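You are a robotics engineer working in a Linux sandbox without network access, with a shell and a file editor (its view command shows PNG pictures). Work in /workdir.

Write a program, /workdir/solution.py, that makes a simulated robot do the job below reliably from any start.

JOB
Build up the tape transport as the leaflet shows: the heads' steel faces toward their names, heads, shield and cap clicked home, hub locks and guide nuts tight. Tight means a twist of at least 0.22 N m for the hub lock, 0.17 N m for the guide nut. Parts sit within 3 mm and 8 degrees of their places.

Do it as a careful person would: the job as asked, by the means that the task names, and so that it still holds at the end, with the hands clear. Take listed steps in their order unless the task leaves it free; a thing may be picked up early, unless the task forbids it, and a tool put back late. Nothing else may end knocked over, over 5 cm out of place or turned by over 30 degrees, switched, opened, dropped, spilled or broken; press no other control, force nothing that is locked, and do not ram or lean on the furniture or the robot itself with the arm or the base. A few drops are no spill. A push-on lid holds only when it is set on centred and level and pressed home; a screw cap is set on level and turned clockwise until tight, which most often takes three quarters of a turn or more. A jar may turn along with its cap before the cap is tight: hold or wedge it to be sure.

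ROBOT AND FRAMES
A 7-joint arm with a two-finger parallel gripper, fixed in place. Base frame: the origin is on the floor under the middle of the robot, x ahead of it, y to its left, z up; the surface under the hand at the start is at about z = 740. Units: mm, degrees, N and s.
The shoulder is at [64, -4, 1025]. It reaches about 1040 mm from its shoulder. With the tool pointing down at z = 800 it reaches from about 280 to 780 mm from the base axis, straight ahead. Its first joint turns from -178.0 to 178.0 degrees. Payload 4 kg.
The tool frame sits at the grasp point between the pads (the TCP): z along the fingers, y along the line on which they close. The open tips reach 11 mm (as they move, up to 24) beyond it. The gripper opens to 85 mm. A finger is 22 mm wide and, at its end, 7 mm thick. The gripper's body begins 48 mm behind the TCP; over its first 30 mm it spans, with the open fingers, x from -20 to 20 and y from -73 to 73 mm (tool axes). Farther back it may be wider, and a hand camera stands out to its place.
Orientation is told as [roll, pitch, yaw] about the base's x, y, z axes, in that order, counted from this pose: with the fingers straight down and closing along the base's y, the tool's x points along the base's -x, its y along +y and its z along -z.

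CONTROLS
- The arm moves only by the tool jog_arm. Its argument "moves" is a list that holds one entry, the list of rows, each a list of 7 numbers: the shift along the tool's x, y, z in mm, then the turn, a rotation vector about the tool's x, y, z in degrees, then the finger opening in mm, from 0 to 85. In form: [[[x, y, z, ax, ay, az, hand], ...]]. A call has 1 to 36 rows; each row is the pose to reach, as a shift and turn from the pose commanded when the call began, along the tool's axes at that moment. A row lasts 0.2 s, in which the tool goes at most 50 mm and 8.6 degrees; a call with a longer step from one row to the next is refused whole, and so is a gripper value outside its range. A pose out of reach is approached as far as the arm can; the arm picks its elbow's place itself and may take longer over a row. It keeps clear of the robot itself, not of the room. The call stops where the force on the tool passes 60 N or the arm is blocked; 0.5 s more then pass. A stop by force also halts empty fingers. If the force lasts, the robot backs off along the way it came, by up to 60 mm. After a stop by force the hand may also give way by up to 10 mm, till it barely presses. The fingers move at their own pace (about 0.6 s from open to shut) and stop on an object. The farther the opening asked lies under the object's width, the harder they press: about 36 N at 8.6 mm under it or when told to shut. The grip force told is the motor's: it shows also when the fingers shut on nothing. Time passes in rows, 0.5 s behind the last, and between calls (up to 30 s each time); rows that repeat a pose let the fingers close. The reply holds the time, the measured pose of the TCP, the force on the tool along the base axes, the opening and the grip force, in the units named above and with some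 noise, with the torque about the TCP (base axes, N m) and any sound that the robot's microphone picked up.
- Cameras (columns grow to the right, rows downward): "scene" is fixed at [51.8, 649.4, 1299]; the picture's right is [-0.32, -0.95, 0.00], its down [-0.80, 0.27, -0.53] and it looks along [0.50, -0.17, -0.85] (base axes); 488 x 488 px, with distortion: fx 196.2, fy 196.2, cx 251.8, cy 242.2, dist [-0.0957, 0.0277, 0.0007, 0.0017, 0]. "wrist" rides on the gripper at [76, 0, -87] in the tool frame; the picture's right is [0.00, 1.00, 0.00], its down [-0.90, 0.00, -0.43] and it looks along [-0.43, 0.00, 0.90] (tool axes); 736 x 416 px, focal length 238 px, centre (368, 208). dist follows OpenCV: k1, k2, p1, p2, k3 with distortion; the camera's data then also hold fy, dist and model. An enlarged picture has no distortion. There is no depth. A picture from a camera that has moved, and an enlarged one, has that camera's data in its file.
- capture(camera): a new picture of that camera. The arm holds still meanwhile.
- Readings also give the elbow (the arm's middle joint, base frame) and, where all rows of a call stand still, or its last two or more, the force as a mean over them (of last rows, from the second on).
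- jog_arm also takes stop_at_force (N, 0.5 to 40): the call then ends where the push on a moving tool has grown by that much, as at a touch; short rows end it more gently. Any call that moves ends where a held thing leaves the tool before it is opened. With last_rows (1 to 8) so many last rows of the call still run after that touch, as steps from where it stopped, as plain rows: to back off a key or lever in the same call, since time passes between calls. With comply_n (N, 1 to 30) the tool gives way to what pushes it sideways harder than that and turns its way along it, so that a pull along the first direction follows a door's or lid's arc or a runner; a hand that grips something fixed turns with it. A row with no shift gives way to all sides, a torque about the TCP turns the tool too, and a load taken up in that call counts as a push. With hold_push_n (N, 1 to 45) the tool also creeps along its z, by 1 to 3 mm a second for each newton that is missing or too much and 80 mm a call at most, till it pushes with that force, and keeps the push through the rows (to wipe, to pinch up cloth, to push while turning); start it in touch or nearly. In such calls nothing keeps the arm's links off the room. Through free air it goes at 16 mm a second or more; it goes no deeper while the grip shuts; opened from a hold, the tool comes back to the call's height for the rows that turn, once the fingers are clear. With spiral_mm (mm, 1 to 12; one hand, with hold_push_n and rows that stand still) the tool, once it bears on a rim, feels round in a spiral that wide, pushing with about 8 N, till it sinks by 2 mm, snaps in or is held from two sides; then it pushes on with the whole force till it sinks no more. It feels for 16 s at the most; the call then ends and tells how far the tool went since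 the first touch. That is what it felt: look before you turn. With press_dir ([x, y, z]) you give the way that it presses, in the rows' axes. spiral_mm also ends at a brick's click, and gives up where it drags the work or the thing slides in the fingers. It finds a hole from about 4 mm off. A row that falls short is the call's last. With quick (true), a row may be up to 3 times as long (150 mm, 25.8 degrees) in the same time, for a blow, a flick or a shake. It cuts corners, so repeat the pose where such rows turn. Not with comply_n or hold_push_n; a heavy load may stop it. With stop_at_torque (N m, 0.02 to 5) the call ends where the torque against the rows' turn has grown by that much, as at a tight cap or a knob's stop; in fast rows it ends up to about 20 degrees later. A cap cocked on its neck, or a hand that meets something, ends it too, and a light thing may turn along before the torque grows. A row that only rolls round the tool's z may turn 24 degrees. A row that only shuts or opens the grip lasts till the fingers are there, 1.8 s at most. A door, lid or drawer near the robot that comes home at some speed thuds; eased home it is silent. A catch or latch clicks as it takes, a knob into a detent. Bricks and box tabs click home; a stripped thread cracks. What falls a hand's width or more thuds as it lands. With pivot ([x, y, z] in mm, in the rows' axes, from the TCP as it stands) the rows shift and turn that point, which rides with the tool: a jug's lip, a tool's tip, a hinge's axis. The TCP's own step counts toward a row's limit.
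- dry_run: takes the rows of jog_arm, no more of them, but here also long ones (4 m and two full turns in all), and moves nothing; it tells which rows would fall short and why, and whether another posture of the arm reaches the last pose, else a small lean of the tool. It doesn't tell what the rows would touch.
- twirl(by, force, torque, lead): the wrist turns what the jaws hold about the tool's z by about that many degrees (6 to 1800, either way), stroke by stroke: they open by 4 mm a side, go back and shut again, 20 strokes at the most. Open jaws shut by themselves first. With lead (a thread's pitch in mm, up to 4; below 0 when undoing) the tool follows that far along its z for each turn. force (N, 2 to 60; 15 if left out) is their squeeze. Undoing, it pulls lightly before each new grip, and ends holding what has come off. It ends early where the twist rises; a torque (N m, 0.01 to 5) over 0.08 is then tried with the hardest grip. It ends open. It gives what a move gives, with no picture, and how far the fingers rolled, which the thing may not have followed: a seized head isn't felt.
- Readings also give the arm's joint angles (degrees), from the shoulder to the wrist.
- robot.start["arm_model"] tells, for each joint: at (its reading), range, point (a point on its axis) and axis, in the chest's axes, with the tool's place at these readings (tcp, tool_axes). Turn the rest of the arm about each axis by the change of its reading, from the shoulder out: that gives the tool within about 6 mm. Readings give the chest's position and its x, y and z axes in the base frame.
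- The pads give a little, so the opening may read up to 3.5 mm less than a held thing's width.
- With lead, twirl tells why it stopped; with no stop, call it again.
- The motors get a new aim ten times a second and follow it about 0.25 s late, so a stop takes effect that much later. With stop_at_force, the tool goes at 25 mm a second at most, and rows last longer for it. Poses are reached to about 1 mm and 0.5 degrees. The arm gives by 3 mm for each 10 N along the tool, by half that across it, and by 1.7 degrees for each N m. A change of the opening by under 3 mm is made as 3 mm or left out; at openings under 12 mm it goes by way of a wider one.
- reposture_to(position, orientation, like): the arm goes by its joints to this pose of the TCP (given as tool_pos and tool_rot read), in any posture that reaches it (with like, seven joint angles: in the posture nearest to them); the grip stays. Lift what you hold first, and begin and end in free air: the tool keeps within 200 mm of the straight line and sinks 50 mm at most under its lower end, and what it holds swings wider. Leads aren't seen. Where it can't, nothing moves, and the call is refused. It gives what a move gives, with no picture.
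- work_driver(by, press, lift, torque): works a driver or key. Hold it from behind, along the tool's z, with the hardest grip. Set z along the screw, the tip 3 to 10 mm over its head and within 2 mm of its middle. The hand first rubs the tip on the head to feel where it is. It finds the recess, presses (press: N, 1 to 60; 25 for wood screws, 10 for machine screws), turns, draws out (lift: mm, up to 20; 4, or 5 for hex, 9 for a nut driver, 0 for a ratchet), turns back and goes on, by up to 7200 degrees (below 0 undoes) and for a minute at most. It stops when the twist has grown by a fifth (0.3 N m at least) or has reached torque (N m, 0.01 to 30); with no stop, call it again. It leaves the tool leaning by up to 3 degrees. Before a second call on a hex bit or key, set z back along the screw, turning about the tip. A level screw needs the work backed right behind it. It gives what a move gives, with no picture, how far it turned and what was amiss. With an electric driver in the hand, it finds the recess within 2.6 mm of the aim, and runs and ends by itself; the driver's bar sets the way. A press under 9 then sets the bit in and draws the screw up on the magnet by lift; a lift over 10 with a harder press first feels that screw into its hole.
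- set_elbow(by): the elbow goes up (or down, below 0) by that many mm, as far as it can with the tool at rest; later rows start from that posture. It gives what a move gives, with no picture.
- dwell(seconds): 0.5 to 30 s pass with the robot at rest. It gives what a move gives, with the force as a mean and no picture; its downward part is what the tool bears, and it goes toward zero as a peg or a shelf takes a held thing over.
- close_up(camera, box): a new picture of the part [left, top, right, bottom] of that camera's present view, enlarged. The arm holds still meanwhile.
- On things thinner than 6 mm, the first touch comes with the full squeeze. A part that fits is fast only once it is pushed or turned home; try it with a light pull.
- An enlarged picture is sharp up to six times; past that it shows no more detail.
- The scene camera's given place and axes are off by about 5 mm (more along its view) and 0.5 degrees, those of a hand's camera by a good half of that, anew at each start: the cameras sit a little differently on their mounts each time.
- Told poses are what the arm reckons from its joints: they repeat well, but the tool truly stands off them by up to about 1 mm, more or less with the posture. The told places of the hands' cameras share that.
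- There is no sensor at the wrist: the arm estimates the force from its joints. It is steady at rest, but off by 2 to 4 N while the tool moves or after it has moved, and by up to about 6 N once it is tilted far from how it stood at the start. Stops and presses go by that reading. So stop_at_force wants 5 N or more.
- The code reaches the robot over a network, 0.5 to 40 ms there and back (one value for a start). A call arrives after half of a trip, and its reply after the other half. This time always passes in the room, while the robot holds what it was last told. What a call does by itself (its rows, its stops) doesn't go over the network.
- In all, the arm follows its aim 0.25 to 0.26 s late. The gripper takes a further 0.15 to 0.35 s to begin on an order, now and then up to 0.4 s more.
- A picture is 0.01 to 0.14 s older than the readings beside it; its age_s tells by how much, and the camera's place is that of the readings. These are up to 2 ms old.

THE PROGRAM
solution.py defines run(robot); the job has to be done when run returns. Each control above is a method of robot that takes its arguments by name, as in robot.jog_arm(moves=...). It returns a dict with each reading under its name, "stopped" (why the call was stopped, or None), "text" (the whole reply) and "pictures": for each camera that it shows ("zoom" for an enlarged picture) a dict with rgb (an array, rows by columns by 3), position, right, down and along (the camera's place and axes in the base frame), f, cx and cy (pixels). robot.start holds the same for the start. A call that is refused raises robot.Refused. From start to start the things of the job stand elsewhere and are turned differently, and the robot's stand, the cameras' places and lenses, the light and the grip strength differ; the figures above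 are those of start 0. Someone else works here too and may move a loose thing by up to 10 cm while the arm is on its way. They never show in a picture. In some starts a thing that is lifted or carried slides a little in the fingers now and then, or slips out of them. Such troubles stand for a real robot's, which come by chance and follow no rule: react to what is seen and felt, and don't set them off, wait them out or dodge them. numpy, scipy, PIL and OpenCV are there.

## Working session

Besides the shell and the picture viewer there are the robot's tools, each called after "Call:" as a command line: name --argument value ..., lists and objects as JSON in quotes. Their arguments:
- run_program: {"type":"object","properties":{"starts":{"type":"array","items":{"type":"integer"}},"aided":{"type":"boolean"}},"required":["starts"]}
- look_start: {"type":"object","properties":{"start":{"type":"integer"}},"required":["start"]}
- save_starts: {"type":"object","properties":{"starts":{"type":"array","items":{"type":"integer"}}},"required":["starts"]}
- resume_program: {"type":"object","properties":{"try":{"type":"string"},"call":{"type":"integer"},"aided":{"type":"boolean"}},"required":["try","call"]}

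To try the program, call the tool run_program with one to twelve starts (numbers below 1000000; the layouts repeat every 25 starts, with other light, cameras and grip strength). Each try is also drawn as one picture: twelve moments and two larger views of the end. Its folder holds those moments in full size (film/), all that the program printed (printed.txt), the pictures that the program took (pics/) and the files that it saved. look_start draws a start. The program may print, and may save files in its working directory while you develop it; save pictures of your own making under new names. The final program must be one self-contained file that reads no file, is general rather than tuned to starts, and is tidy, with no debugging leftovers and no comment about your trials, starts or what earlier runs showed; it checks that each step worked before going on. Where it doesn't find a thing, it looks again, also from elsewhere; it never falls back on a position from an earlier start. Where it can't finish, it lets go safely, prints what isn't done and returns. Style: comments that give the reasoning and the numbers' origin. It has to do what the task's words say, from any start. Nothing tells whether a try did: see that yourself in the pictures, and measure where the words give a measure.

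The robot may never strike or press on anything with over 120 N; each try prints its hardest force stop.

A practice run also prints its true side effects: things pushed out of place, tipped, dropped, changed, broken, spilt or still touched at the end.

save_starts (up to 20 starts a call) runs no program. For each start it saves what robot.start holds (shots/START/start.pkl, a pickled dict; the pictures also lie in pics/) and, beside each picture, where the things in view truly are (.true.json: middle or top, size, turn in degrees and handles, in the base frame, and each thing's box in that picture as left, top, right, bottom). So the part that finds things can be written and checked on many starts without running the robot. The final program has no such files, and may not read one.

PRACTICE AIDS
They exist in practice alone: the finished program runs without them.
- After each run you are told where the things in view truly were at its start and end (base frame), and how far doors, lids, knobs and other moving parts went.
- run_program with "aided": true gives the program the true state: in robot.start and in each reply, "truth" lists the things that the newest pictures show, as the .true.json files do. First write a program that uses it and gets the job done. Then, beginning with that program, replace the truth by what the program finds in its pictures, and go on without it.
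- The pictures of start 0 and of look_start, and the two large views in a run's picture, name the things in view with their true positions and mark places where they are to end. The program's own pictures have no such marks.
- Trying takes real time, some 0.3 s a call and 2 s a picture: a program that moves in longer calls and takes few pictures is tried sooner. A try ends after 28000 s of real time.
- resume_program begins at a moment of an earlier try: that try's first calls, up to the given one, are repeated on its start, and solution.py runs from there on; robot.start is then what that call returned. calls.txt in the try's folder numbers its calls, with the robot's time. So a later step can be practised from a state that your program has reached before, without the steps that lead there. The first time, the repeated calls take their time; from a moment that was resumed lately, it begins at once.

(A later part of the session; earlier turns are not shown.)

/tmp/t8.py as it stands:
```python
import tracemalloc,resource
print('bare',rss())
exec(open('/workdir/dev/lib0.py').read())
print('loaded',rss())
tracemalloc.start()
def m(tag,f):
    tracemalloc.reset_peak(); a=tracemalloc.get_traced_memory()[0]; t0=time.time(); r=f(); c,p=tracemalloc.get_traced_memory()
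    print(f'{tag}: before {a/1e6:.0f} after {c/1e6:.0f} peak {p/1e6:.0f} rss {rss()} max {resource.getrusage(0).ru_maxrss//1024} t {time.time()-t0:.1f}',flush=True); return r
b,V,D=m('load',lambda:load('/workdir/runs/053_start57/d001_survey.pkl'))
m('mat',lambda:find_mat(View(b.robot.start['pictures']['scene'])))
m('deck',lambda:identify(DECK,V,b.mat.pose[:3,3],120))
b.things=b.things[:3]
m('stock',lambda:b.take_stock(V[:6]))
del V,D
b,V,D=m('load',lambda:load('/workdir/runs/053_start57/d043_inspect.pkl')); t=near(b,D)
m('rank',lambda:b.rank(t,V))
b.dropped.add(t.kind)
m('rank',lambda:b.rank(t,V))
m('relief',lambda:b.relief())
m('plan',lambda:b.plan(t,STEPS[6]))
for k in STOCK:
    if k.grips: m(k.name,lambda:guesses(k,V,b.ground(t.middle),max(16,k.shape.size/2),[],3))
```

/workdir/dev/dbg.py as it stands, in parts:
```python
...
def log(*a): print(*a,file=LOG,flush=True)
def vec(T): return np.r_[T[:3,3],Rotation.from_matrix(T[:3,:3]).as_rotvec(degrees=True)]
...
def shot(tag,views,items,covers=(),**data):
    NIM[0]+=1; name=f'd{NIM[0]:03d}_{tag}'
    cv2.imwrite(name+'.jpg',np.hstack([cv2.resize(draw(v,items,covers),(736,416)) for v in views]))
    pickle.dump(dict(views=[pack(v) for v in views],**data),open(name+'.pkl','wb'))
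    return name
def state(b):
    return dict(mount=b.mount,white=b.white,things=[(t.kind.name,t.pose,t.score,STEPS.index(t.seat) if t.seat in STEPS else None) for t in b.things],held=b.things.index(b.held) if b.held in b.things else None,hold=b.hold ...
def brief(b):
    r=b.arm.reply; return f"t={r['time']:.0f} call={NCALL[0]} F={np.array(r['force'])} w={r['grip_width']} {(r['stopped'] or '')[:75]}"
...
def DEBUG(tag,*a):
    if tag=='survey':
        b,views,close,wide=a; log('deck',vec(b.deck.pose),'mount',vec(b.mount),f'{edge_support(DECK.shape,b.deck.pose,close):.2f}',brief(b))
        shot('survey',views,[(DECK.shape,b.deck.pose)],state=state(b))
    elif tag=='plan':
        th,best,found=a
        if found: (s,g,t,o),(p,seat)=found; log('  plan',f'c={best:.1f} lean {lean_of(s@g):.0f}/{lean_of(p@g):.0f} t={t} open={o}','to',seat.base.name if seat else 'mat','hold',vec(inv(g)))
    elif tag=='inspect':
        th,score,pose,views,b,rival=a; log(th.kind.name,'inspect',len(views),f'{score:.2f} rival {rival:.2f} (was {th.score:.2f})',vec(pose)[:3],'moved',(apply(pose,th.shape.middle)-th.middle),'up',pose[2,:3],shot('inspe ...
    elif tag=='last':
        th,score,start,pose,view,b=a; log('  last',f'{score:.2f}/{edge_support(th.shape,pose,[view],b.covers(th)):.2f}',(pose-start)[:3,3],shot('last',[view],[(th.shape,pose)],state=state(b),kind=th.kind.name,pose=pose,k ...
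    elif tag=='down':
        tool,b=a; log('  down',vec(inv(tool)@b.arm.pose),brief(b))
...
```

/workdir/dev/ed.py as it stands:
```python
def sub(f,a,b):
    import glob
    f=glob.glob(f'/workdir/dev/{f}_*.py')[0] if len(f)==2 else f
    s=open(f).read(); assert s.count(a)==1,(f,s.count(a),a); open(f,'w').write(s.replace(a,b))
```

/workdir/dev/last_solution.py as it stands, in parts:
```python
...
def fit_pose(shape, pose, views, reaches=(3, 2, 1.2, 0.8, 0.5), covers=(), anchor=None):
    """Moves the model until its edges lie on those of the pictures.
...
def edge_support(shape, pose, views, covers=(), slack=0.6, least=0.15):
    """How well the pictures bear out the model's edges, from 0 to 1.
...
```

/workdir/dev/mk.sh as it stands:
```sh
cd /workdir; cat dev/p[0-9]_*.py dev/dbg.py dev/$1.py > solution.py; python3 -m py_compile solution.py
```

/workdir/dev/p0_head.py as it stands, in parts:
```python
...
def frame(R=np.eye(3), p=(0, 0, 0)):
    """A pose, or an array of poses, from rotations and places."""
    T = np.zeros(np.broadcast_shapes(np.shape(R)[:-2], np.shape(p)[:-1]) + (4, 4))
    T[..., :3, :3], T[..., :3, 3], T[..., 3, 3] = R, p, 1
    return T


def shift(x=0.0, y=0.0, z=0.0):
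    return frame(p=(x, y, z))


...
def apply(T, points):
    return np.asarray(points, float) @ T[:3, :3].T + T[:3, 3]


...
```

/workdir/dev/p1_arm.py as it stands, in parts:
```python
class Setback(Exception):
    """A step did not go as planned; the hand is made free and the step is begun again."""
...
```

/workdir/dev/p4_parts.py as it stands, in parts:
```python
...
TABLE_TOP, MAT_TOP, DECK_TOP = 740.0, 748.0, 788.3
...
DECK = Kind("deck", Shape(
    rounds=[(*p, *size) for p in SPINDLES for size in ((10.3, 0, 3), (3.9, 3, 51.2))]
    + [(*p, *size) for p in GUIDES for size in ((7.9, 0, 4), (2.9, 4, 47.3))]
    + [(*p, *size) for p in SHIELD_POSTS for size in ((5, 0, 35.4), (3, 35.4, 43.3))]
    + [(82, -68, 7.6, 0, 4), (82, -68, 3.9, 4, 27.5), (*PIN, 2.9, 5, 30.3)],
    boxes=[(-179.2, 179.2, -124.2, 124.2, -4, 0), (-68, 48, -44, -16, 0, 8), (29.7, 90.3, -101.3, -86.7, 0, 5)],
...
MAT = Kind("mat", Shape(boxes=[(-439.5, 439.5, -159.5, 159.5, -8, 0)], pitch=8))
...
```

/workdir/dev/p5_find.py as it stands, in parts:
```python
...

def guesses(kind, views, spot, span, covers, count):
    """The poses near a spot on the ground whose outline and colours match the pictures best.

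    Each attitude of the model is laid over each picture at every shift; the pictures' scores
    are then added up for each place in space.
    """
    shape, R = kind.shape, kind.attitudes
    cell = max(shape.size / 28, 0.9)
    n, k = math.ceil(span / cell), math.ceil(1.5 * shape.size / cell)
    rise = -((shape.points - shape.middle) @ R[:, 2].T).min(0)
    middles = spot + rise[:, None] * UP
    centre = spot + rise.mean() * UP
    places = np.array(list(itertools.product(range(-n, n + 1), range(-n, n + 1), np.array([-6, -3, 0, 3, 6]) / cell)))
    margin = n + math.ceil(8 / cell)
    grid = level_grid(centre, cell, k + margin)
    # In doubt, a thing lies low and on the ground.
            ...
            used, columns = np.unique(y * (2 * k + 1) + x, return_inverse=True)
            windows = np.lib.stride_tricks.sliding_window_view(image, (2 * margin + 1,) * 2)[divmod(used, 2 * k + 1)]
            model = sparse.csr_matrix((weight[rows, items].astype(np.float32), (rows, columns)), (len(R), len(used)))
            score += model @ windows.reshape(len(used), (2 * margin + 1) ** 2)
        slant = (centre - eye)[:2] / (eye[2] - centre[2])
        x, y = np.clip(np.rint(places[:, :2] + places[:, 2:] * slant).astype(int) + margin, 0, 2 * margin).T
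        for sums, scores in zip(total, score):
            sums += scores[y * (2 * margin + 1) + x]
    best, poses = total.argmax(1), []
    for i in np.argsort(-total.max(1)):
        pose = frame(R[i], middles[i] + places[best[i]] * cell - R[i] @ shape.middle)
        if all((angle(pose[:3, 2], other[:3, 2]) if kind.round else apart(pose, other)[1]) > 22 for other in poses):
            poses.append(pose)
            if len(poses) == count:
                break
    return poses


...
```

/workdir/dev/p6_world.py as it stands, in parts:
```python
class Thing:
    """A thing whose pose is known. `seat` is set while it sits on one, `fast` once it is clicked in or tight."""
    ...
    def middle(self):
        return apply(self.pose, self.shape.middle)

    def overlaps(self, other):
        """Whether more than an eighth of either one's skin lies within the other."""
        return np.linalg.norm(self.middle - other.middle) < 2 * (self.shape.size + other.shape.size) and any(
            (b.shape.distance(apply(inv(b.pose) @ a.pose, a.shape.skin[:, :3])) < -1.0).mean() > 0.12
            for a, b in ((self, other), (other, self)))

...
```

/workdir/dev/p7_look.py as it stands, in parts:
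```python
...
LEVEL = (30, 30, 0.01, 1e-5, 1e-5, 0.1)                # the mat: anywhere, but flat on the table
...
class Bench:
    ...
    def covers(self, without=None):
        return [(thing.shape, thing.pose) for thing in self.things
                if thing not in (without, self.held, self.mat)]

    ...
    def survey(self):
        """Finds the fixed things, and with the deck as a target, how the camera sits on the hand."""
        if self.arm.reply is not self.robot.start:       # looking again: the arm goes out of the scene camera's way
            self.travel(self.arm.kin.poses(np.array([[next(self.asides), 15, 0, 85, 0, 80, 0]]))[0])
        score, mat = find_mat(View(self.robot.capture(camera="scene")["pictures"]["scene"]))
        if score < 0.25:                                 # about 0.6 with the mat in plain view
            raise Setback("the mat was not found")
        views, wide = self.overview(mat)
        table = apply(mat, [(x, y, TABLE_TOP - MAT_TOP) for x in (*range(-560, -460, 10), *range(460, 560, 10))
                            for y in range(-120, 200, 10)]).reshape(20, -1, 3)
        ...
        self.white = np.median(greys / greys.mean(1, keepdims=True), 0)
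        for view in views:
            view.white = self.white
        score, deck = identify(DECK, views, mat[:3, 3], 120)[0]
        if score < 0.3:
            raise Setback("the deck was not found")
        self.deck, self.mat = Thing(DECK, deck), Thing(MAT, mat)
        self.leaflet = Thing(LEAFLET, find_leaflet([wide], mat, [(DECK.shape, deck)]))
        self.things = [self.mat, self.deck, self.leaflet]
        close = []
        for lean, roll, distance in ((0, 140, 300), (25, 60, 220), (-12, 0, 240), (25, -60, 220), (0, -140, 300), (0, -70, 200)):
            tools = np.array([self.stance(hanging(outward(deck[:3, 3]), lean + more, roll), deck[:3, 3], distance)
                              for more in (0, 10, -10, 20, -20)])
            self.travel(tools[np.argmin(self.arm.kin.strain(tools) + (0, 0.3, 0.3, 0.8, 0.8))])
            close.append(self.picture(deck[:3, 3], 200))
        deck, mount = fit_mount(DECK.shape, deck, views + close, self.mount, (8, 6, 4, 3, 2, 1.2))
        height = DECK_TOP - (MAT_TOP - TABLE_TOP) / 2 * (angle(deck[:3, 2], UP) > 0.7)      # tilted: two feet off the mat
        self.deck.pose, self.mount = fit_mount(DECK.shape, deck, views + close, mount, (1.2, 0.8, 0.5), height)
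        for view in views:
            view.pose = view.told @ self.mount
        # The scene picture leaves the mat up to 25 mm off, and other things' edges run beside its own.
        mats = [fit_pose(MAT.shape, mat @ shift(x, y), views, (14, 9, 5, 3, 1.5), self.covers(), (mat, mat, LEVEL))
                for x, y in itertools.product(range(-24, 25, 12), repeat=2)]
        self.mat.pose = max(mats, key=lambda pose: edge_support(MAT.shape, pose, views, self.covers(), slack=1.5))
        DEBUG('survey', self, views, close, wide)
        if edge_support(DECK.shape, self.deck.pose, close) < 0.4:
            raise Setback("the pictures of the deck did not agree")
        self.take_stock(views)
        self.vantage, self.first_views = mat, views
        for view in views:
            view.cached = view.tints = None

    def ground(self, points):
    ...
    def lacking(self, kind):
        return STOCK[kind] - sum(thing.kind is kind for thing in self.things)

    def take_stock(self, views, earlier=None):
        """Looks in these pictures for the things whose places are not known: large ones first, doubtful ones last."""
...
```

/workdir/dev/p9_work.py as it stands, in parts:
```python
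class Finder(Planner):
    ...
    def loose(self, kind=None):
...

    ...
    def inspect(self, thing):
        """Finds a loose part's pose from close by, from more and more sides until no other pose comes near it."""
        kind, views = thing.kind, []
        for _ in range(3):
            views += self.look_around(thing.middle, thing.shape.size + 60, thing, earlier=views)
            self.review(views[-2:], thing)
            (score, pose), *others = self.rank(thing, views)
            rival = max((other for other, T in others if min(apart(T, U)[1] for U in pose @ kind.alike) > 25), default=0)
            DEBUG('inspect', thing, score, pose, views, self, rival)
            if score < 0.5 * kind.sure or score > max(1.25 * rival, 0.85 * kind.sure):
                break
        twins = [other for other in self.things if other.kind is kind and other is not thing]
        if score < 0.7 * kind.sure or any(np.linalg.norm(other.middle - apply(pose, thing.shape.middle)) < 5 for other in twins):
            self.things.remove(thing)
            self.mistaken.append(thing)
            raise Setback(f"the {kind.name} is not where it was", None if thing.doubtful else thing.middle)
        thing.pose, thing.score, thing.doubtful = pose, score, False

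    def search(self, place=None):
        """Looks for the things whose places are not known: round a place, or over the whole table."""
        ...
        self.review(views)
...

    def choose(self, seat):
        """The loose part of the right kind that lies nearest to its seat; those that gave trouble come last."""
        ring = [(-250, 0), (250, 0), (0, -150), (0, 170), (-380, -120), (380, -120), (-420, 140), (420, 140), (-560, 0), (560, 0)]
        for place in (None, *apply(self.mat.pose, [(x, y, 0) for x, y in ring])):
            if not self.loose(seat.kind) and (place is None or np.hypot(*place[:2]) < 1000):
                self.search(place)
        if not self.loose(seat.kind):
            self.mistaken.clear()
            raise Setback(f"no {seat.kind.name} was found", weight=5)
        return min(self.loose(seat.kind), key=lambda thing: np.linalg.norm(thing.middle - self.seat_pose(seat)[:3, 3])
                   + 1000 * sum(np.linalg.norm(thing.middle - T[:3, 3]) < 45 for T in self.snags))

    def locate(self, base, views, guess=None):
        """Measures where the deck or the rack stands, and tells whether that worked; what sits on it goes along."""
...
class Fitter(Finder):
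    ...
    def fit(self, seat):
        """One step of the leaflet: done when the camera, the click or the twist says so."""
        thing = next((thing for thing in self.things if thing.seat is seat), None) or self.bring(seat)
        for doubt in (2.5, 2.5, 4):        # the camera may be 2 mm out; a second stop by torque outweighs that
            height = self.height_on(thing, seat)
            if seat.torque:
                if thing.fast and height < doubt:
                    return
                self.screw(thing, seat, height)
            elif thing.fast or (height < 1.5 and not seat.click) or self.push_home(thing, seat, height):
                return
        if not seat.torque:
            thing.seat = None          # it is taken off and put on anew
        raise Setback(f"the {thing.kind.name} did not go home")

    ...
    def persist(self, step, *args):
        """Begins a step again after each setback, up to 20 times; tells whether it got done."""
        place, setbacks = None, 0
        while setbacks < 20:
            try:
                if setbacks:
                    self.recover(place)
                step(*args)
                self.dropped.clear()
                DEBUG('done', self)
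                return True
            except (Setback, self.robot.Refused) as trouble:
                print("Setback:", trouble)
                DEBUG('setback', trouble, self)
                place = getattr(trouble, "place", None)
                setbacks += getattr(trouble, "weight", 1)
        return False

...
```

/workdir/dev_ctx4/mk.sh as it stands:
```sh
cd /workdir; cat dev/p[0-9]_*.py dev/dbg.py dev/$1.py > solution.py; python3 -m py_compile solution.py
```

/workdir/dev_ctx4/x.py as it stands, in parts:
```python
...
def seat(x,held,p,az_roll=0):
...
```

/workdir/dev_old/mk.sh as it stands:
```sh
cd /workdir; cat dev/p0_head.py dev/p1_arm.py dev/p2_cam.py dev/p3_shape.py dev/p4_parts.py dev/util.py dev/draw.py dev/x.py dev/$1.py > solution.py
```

View /tmp/a.png

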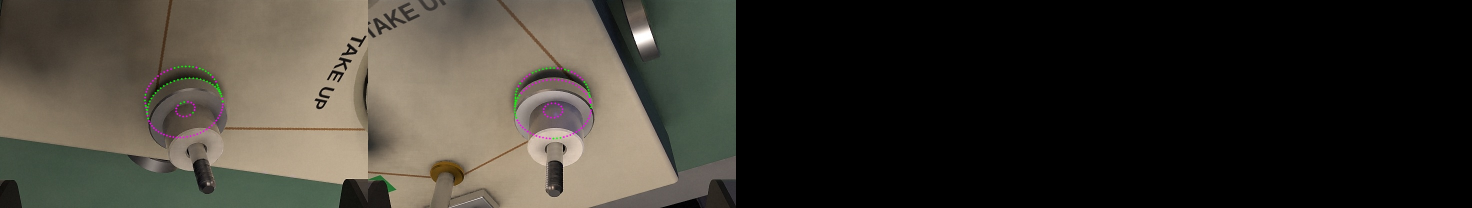

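```bash
cd /workdir; cat > /tmp/e.py <<'EOF'
exec(open('dev/ed.py').read())
sub('p5','''def guesses(kind, views, spot, span, covers, count):
    """The poses near a spot on the ground whose outline and colours match the pictures best.

    Each attitude of the model is laid over each picture at every shift; the pictures' scores
    are then added up for each place in space.
    """
    shape, R = kind.shape, kind.attitudes
''','''def matches(shape, R, views, spot, span, covers):
    """For each attitude R, the pose near a spot on the ground whose outline and colours match best, as (score, pose).

    The model is laid over each picture at every shift; the pictures' scores are then added up for each place in space.
    """
''')
sub('p5','''    best, poses = total.argmax(1), []
    for i in np.argsort(-total.max(1)):
        pose = frame(R[i], middles[i] + places[best[i]] * cell - R[i] @ shape.middle)
        if all(''','''    return zip(total.max(1), frame(R, middles + places[total.argmax(1)] * cell - R @ shape.middle))


def guesses(kind, views, spot, span, covers, count):
    """The poses near a spot that match best and differ from one another. Blocks of attitudes keep the arrays small."""
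    blocks, poses = np.array_split(kind.attitudes, math.ceil(len(kind.attitudes) / 550)), []
    found = [match for block in blocks for match in matches(kind.shape, block, views, spot, span, covers)]
    for _, pose in sorted(found, key=lambda match: -match[0]):
        if all(''')
# survey split
sub('p7','''        self.things = [self.mat, self.deck, self.leaflet]
        close = []
''','''        self.things = [self.mat, self.deck, self.leaflet]
        self.calibrate(views)
        # The scene picture leaves the mat up to 25 mm off, and other things' edges run beside its own.
        mats = [fit_pose(MAT.shape, mat @ shift(x, y), views, (14, 9, 5, 3, 1.5), self.covers(), (mat, mat, LEVEL))
                for x, y in itertools.product(range(-24, 25, 12), repeat=2)]
        self.mat.pose = max(mats, key=lambda pose: edge_support(MAT.shape, pose, views, self.covers(), slack=1.5))
        DEBUG('survey', self, views, wide)
        self.take_stock(views)
        self.vantage, self.first_views = mat, views
        for view in views:
            view.cached = view.tints = None

    def calibrate(self, views):
        """With the deck as a target, seen from six more sides, finds how the camera sits on the hand."""
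        deck, close = self.deck.pose, []
''')
sub('p7','''        # The scene picture leaves the mat up to 25 mm off, and other things' edges run beside its own.
        mats = [fit_pose(MAT.shape, mat @ shift(x, y), views, (14, 9, 5, 3, 1.5), self.covers(), (mat, mat, LEVEL))
                for x, y in itertools.product(range(-24, 25, 12), repeat=2)]
        self.mat.pose = max(mats, key=lambda pose: edge_support(MAT.shape, pose, views, self.covers(), slack=1.5))
        DEBUG('survey', self, views, close, wide)
        if edge_support(DECK.shape, self.deck.pose, close) < 0.4:
            raise Setback("the pictures of the deck did not agree")
        self.take_stock(views)
        self.vantage, self.first_views = mat, views
        for view in views:
            view.cached = view.tints = None
''','''        DEBUG('calibrate', self, views, close)
        if edge_support(DECK.shape, self.deck.pose, close) < 0.52:       # about 0.68 for a true fit
            raise Setback("the pictures of the deck did not agree")
''')
sub('p7','''"""Finds the fixed things, and with the deck as a target, how the camera sits on the hand."""''','''"""Finds the mat with the scene camera, then all the rest with the wrist camera."""''')
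sub('p9','''        twins = [other for other in self.things if other.kind is kind and other is not thing]
        if score < 0.7 * kind.sure or any(np.linalg.norm(other.middle - apply(pose, thing.shape.middle)) < 5 for other in twins):
''','''        twins = [other for other in self.things if other.kind is kind and other is not thing]
        if score < 0.7 * kind.sure or any(map(Thing(kind, pose).overlaps, twins)):
''')
sub('p6','''        """Whether more than an eighth of either one's skin lies within the other."""
        return np.linalg.norm(self.middle - other.middle) < 2 * (self.shape.size + other.shape.size) and any(
''','''        """Whether they share their middle, or more than an eighth of either one's skin lies within the other."""
        gap = np.linalg.norm(self.middle - other.middle)
        return gap < 5 or gap < 2 * (self.shape.size + other.shape.size) and any(
''')
sub('p9','''        """The loose part of the right kind that lies nearest to its seat; those that gave trouble come last."""
        ring = [(-250, 0), (250, 0), (0, -150), (0, 170), (-380, -120), (380, -120), (-420, 140), (420, 140), (-560, 0), (560, 0)]
        for place in (None, *apply(self.mat.pose, [(x, y, 0) for x, y in ring])):
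            if not self.loose(seat.kind) and (place is None or np.hypot(*place[:2]) < 1000):
                self.search(place)
''','''        """The loose part of the right kind that lies nearest to its seat; those that gave trouble come last.

        One that fell onto the deck comes first, as it may lie in the others' way.
        """
        if not self.loose(seat.kind) or (self.lacking(seat.kind) and seat.kind in self.dropped):
            self.search()
        ring = [(-250, 0), (250, 0), (0, -150), (0, 170), (-380, -120), (380, -120), (-420, 140), (420, 140), (-560, 0), (560, 0)]
        for place in apply(self.mat.pose, [(x, y, 0) for x, y in ring]):
            if not self.loose(seat.kind) and np.hypot(*place[:2]) < 1000:
                self.search(place)
''')
sub('p9','''                   + 1000 * sum(np.linalg.norm(thing.middle - T[:3, 3]) < 45 for T in self.snags))
''','''                   + 1000 * sum(np.linalg.norm(thing.middle - T[:3, 3]) < 45 for T in self.snags)
                   - 5000 * (thing.middle[2] > DECK_TOP - 4))
''')
sub('p9','''        raise Setback(f"the {thing.kind.name} did not go home")''','''        raise Setback(f"the {thing.kind.name} did not go home", thing.middle)''')
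sub('p9','''                self.dropped.clear()
''','''                self.dropped, self.snags = set(filter(self.lacking, self.dropped)), []
''')
s=open('dev/dbg.py').read()
s=s.replace("""        b,views,close,wide=a; log('deck',vec(b.deck.pose),'mount',vec(b.mount),f'{edge_support(DECK.shape,b.deck.pose,close):.2f}',brief(b))
        shot('survey',views,[(DECK.shape,b.deck.pose)],state=state(b))
""","""        b,views,wide=a; shot('survey',views,[(DECK.shape,b.deck.pose)],state=state(b))
    elif tag=='calibrate':
        b,views,close=a; sc=edge_support(DECK.shape,b.deck.pose,close); log('deck',vec(b.deck.pose),'mount',vec(b.mount),f'{sc:.2f}',brief(b))
        if sc<0.6: shot('calib',views+close,[(DECK.shape,b.deck.pose)],state=state(b))
""")
open('dev/dbg.py','w').write(s)
EOF
python3 /tmp/e.py; python3 /tmp/t8.py; sed -n '/def survey/,/def ground/p' dev/p7_look.py
```

```text
bare 12
loaded 82
load: before 0 after 10 peak 10 rss 95 max 95 t 0.1
mat: before 10 after 10 peak 15 rss 99 max 103 t 1.4
deck: before 10 after 73 peak 165 rss 187 max 255 t 4.8
stock: before 73 after 73 peak 147 rss 200 max 256 t 44.4
load: before 2 after 6 peak 7 rss 197 max 256 t 0.0
rank: before 6 after 27 peak 92 rss 203 max 256 t 8.0
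rank: before 27 after 32 peak 189 rss 223 max 293 t 34.2
relief: before 32 after 54 peak 76 rss 223 max 293 t 0.0
plan: before 32 after 35 peak 76 rss 223 max 293 t 7.7
shield: before 35 after 33 peak 82 rss 221 max 293 t 0.7
reel table: before 33 after 33 peak 83 rss 221 max 293 t 0.2
hub adaptor: before 33 after 33 peak 94 rss 221 max 293 t 0.2
pinch roller: before 33 after 33 peak 86 rss 221 max 293 t 0.2
hub lock: before 33 after 33 peak 77 rss 221 max 293 t 0.2
guide nut: before 33 after 33 peak 63 rss 221 max 293 t 0.1
guide sleeve: before 33 after 33 peak 60 rss 221 max 293 t 0.1
guide flange: before 33 after 33 peak 72 rss 221 max 293 t 0.2
cap: before 33 after 33 peak 66 rss 221 max 293 t 0.2
record head: before 33 after 33 peak 112 rss 221 max 293 t 1.6
play head: before 33 after 33 peak 112 rss 221 max 293 t 1.7
erase head: before 33 after 33 peak 112 rss 221 max 293 t 1.6
    def survey(self):
        """Finds the mat with the scene camera, then all the rest with the wrist camera."""
        if self.arm.reply is not self.robot.start:       # looking again: the arm goes out of the scene camera's way
            self.travel(self.arm.kin.poses(np.array([[next(self.asides), 15, 0, 85, 0, 80, 0]]))[0])
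        score, mat = find_mat(View(self.robot.capture(camera="scene")["pictures"]["scene"]))
        if score < 0.25:                                 # about 0.6 with the mat in plain view
            raise Setback("the mat was not found")
        views, wide = self.overview(mat)
        table = apply(mat, [(x, y, TABLE_TOP - MAT_TOP) for x in (*range(-560, -460, 10), *range(460, 560, 10))
                            for y in range(-120, 200, 10)]).reshape(20, -1, 3)
        greys = np.vstack([view.plan(view.rgb, table)[view.sees(table)] for view in views]) + 1.0
        self.white = np.median(greys / greys.mean(1, keepdims=True), 0)
        for view in views:
            view.white = self.white
        score, deck = identify(DECK, views, mat[:3, 3], 120)[0]
        if score < 0.3:
            raise Setback("the deck was not found")
        self.deck, self.mat = Thing(DECK, deck), Thing(MAT, mat)
        self.leaflet = Thing(LEAFLET, find_leaflet([wide], mat, [(DECK.shape, deck)]))
        self.things = [self.mat, self.deck, self.leaflet]
        self.calibrate(views)
        # The scene picture leaves the mat up to 25 mm off, and other things' edges run beside its own.
        mats = [fit_pose(MAT.shape, mat @ shift(x, y), views, (14, 9, 5, 3, 1.5), self.covers(), (mat, mat, LEVEL))
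                for x, y in itertools.product(range(-24, 25, 12), repeat=2)]
        self.mat.pose = max(mats, key=lambda pose: edge_support(MAT.shape, pose, views, self.covers(), slack=1.5))
        DEBUG('survey', self, views, wide)
        self.take_stock(views)
        self.vantage, self.first_views = mat, views
        for view in views:
            view.cached = view.tints = None

    def calibrate(self, views):
        """With the deck as a target, seen from six more sides, finds how the camera sits on the hand."""
        deck, close = self.deck.pose, []
        for lean, roll, distance in ((0, 140, 300), (25, 60, 220), (-12, 0, 240), (25, -60, 220), (0, -140, 300), (0, -70, 200)):
            tools = np.array([self.stance(hanging(outward(deck[:3, 3]), lean + more, roll), deck[:3, 3], distance)
                              for more in (0, 10, -10, 20, -20)])
            self.travel(tools[np.argmin(self.arm.kin.strain(tools) + (0, 0.3, 0.3, 0.8, 0.8))])
            close.append(self.picture(deck[:3, 3], 200))
        deck, mount = fit_mount(DECK.shape, deck, views + close, self.mount, (8, 6, 4, 3, 2, 1.2))
        height = DECK_TOP - (MAT_TOP - TABLE_TOP) / 2 * (angle(deck[:3, 2], UP) > 0.7)      # tilted: two feet off the mat
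        self.deck.pose, self.mount = fit_mount(DECK.shape, deck, views + close, mount, (1.2, 0.8, 0.5), height)
        for view in views:
            view.pose = view.told @ self.mount
        DEBUG('calibrate', self, views, close)
        if edge_support(DECK.shape, self.deck.pose, close) < 0.52:       # about 0.68 for a true fit
            raise Setback("the pictures of the deck did not agree")

    def ground(self, points):
```

```bash
cd /workdir; sh dev/mk.sh e13; python3 -m pyflakes solution.py 2>/dev/null | head
```

```text
(no output)
```

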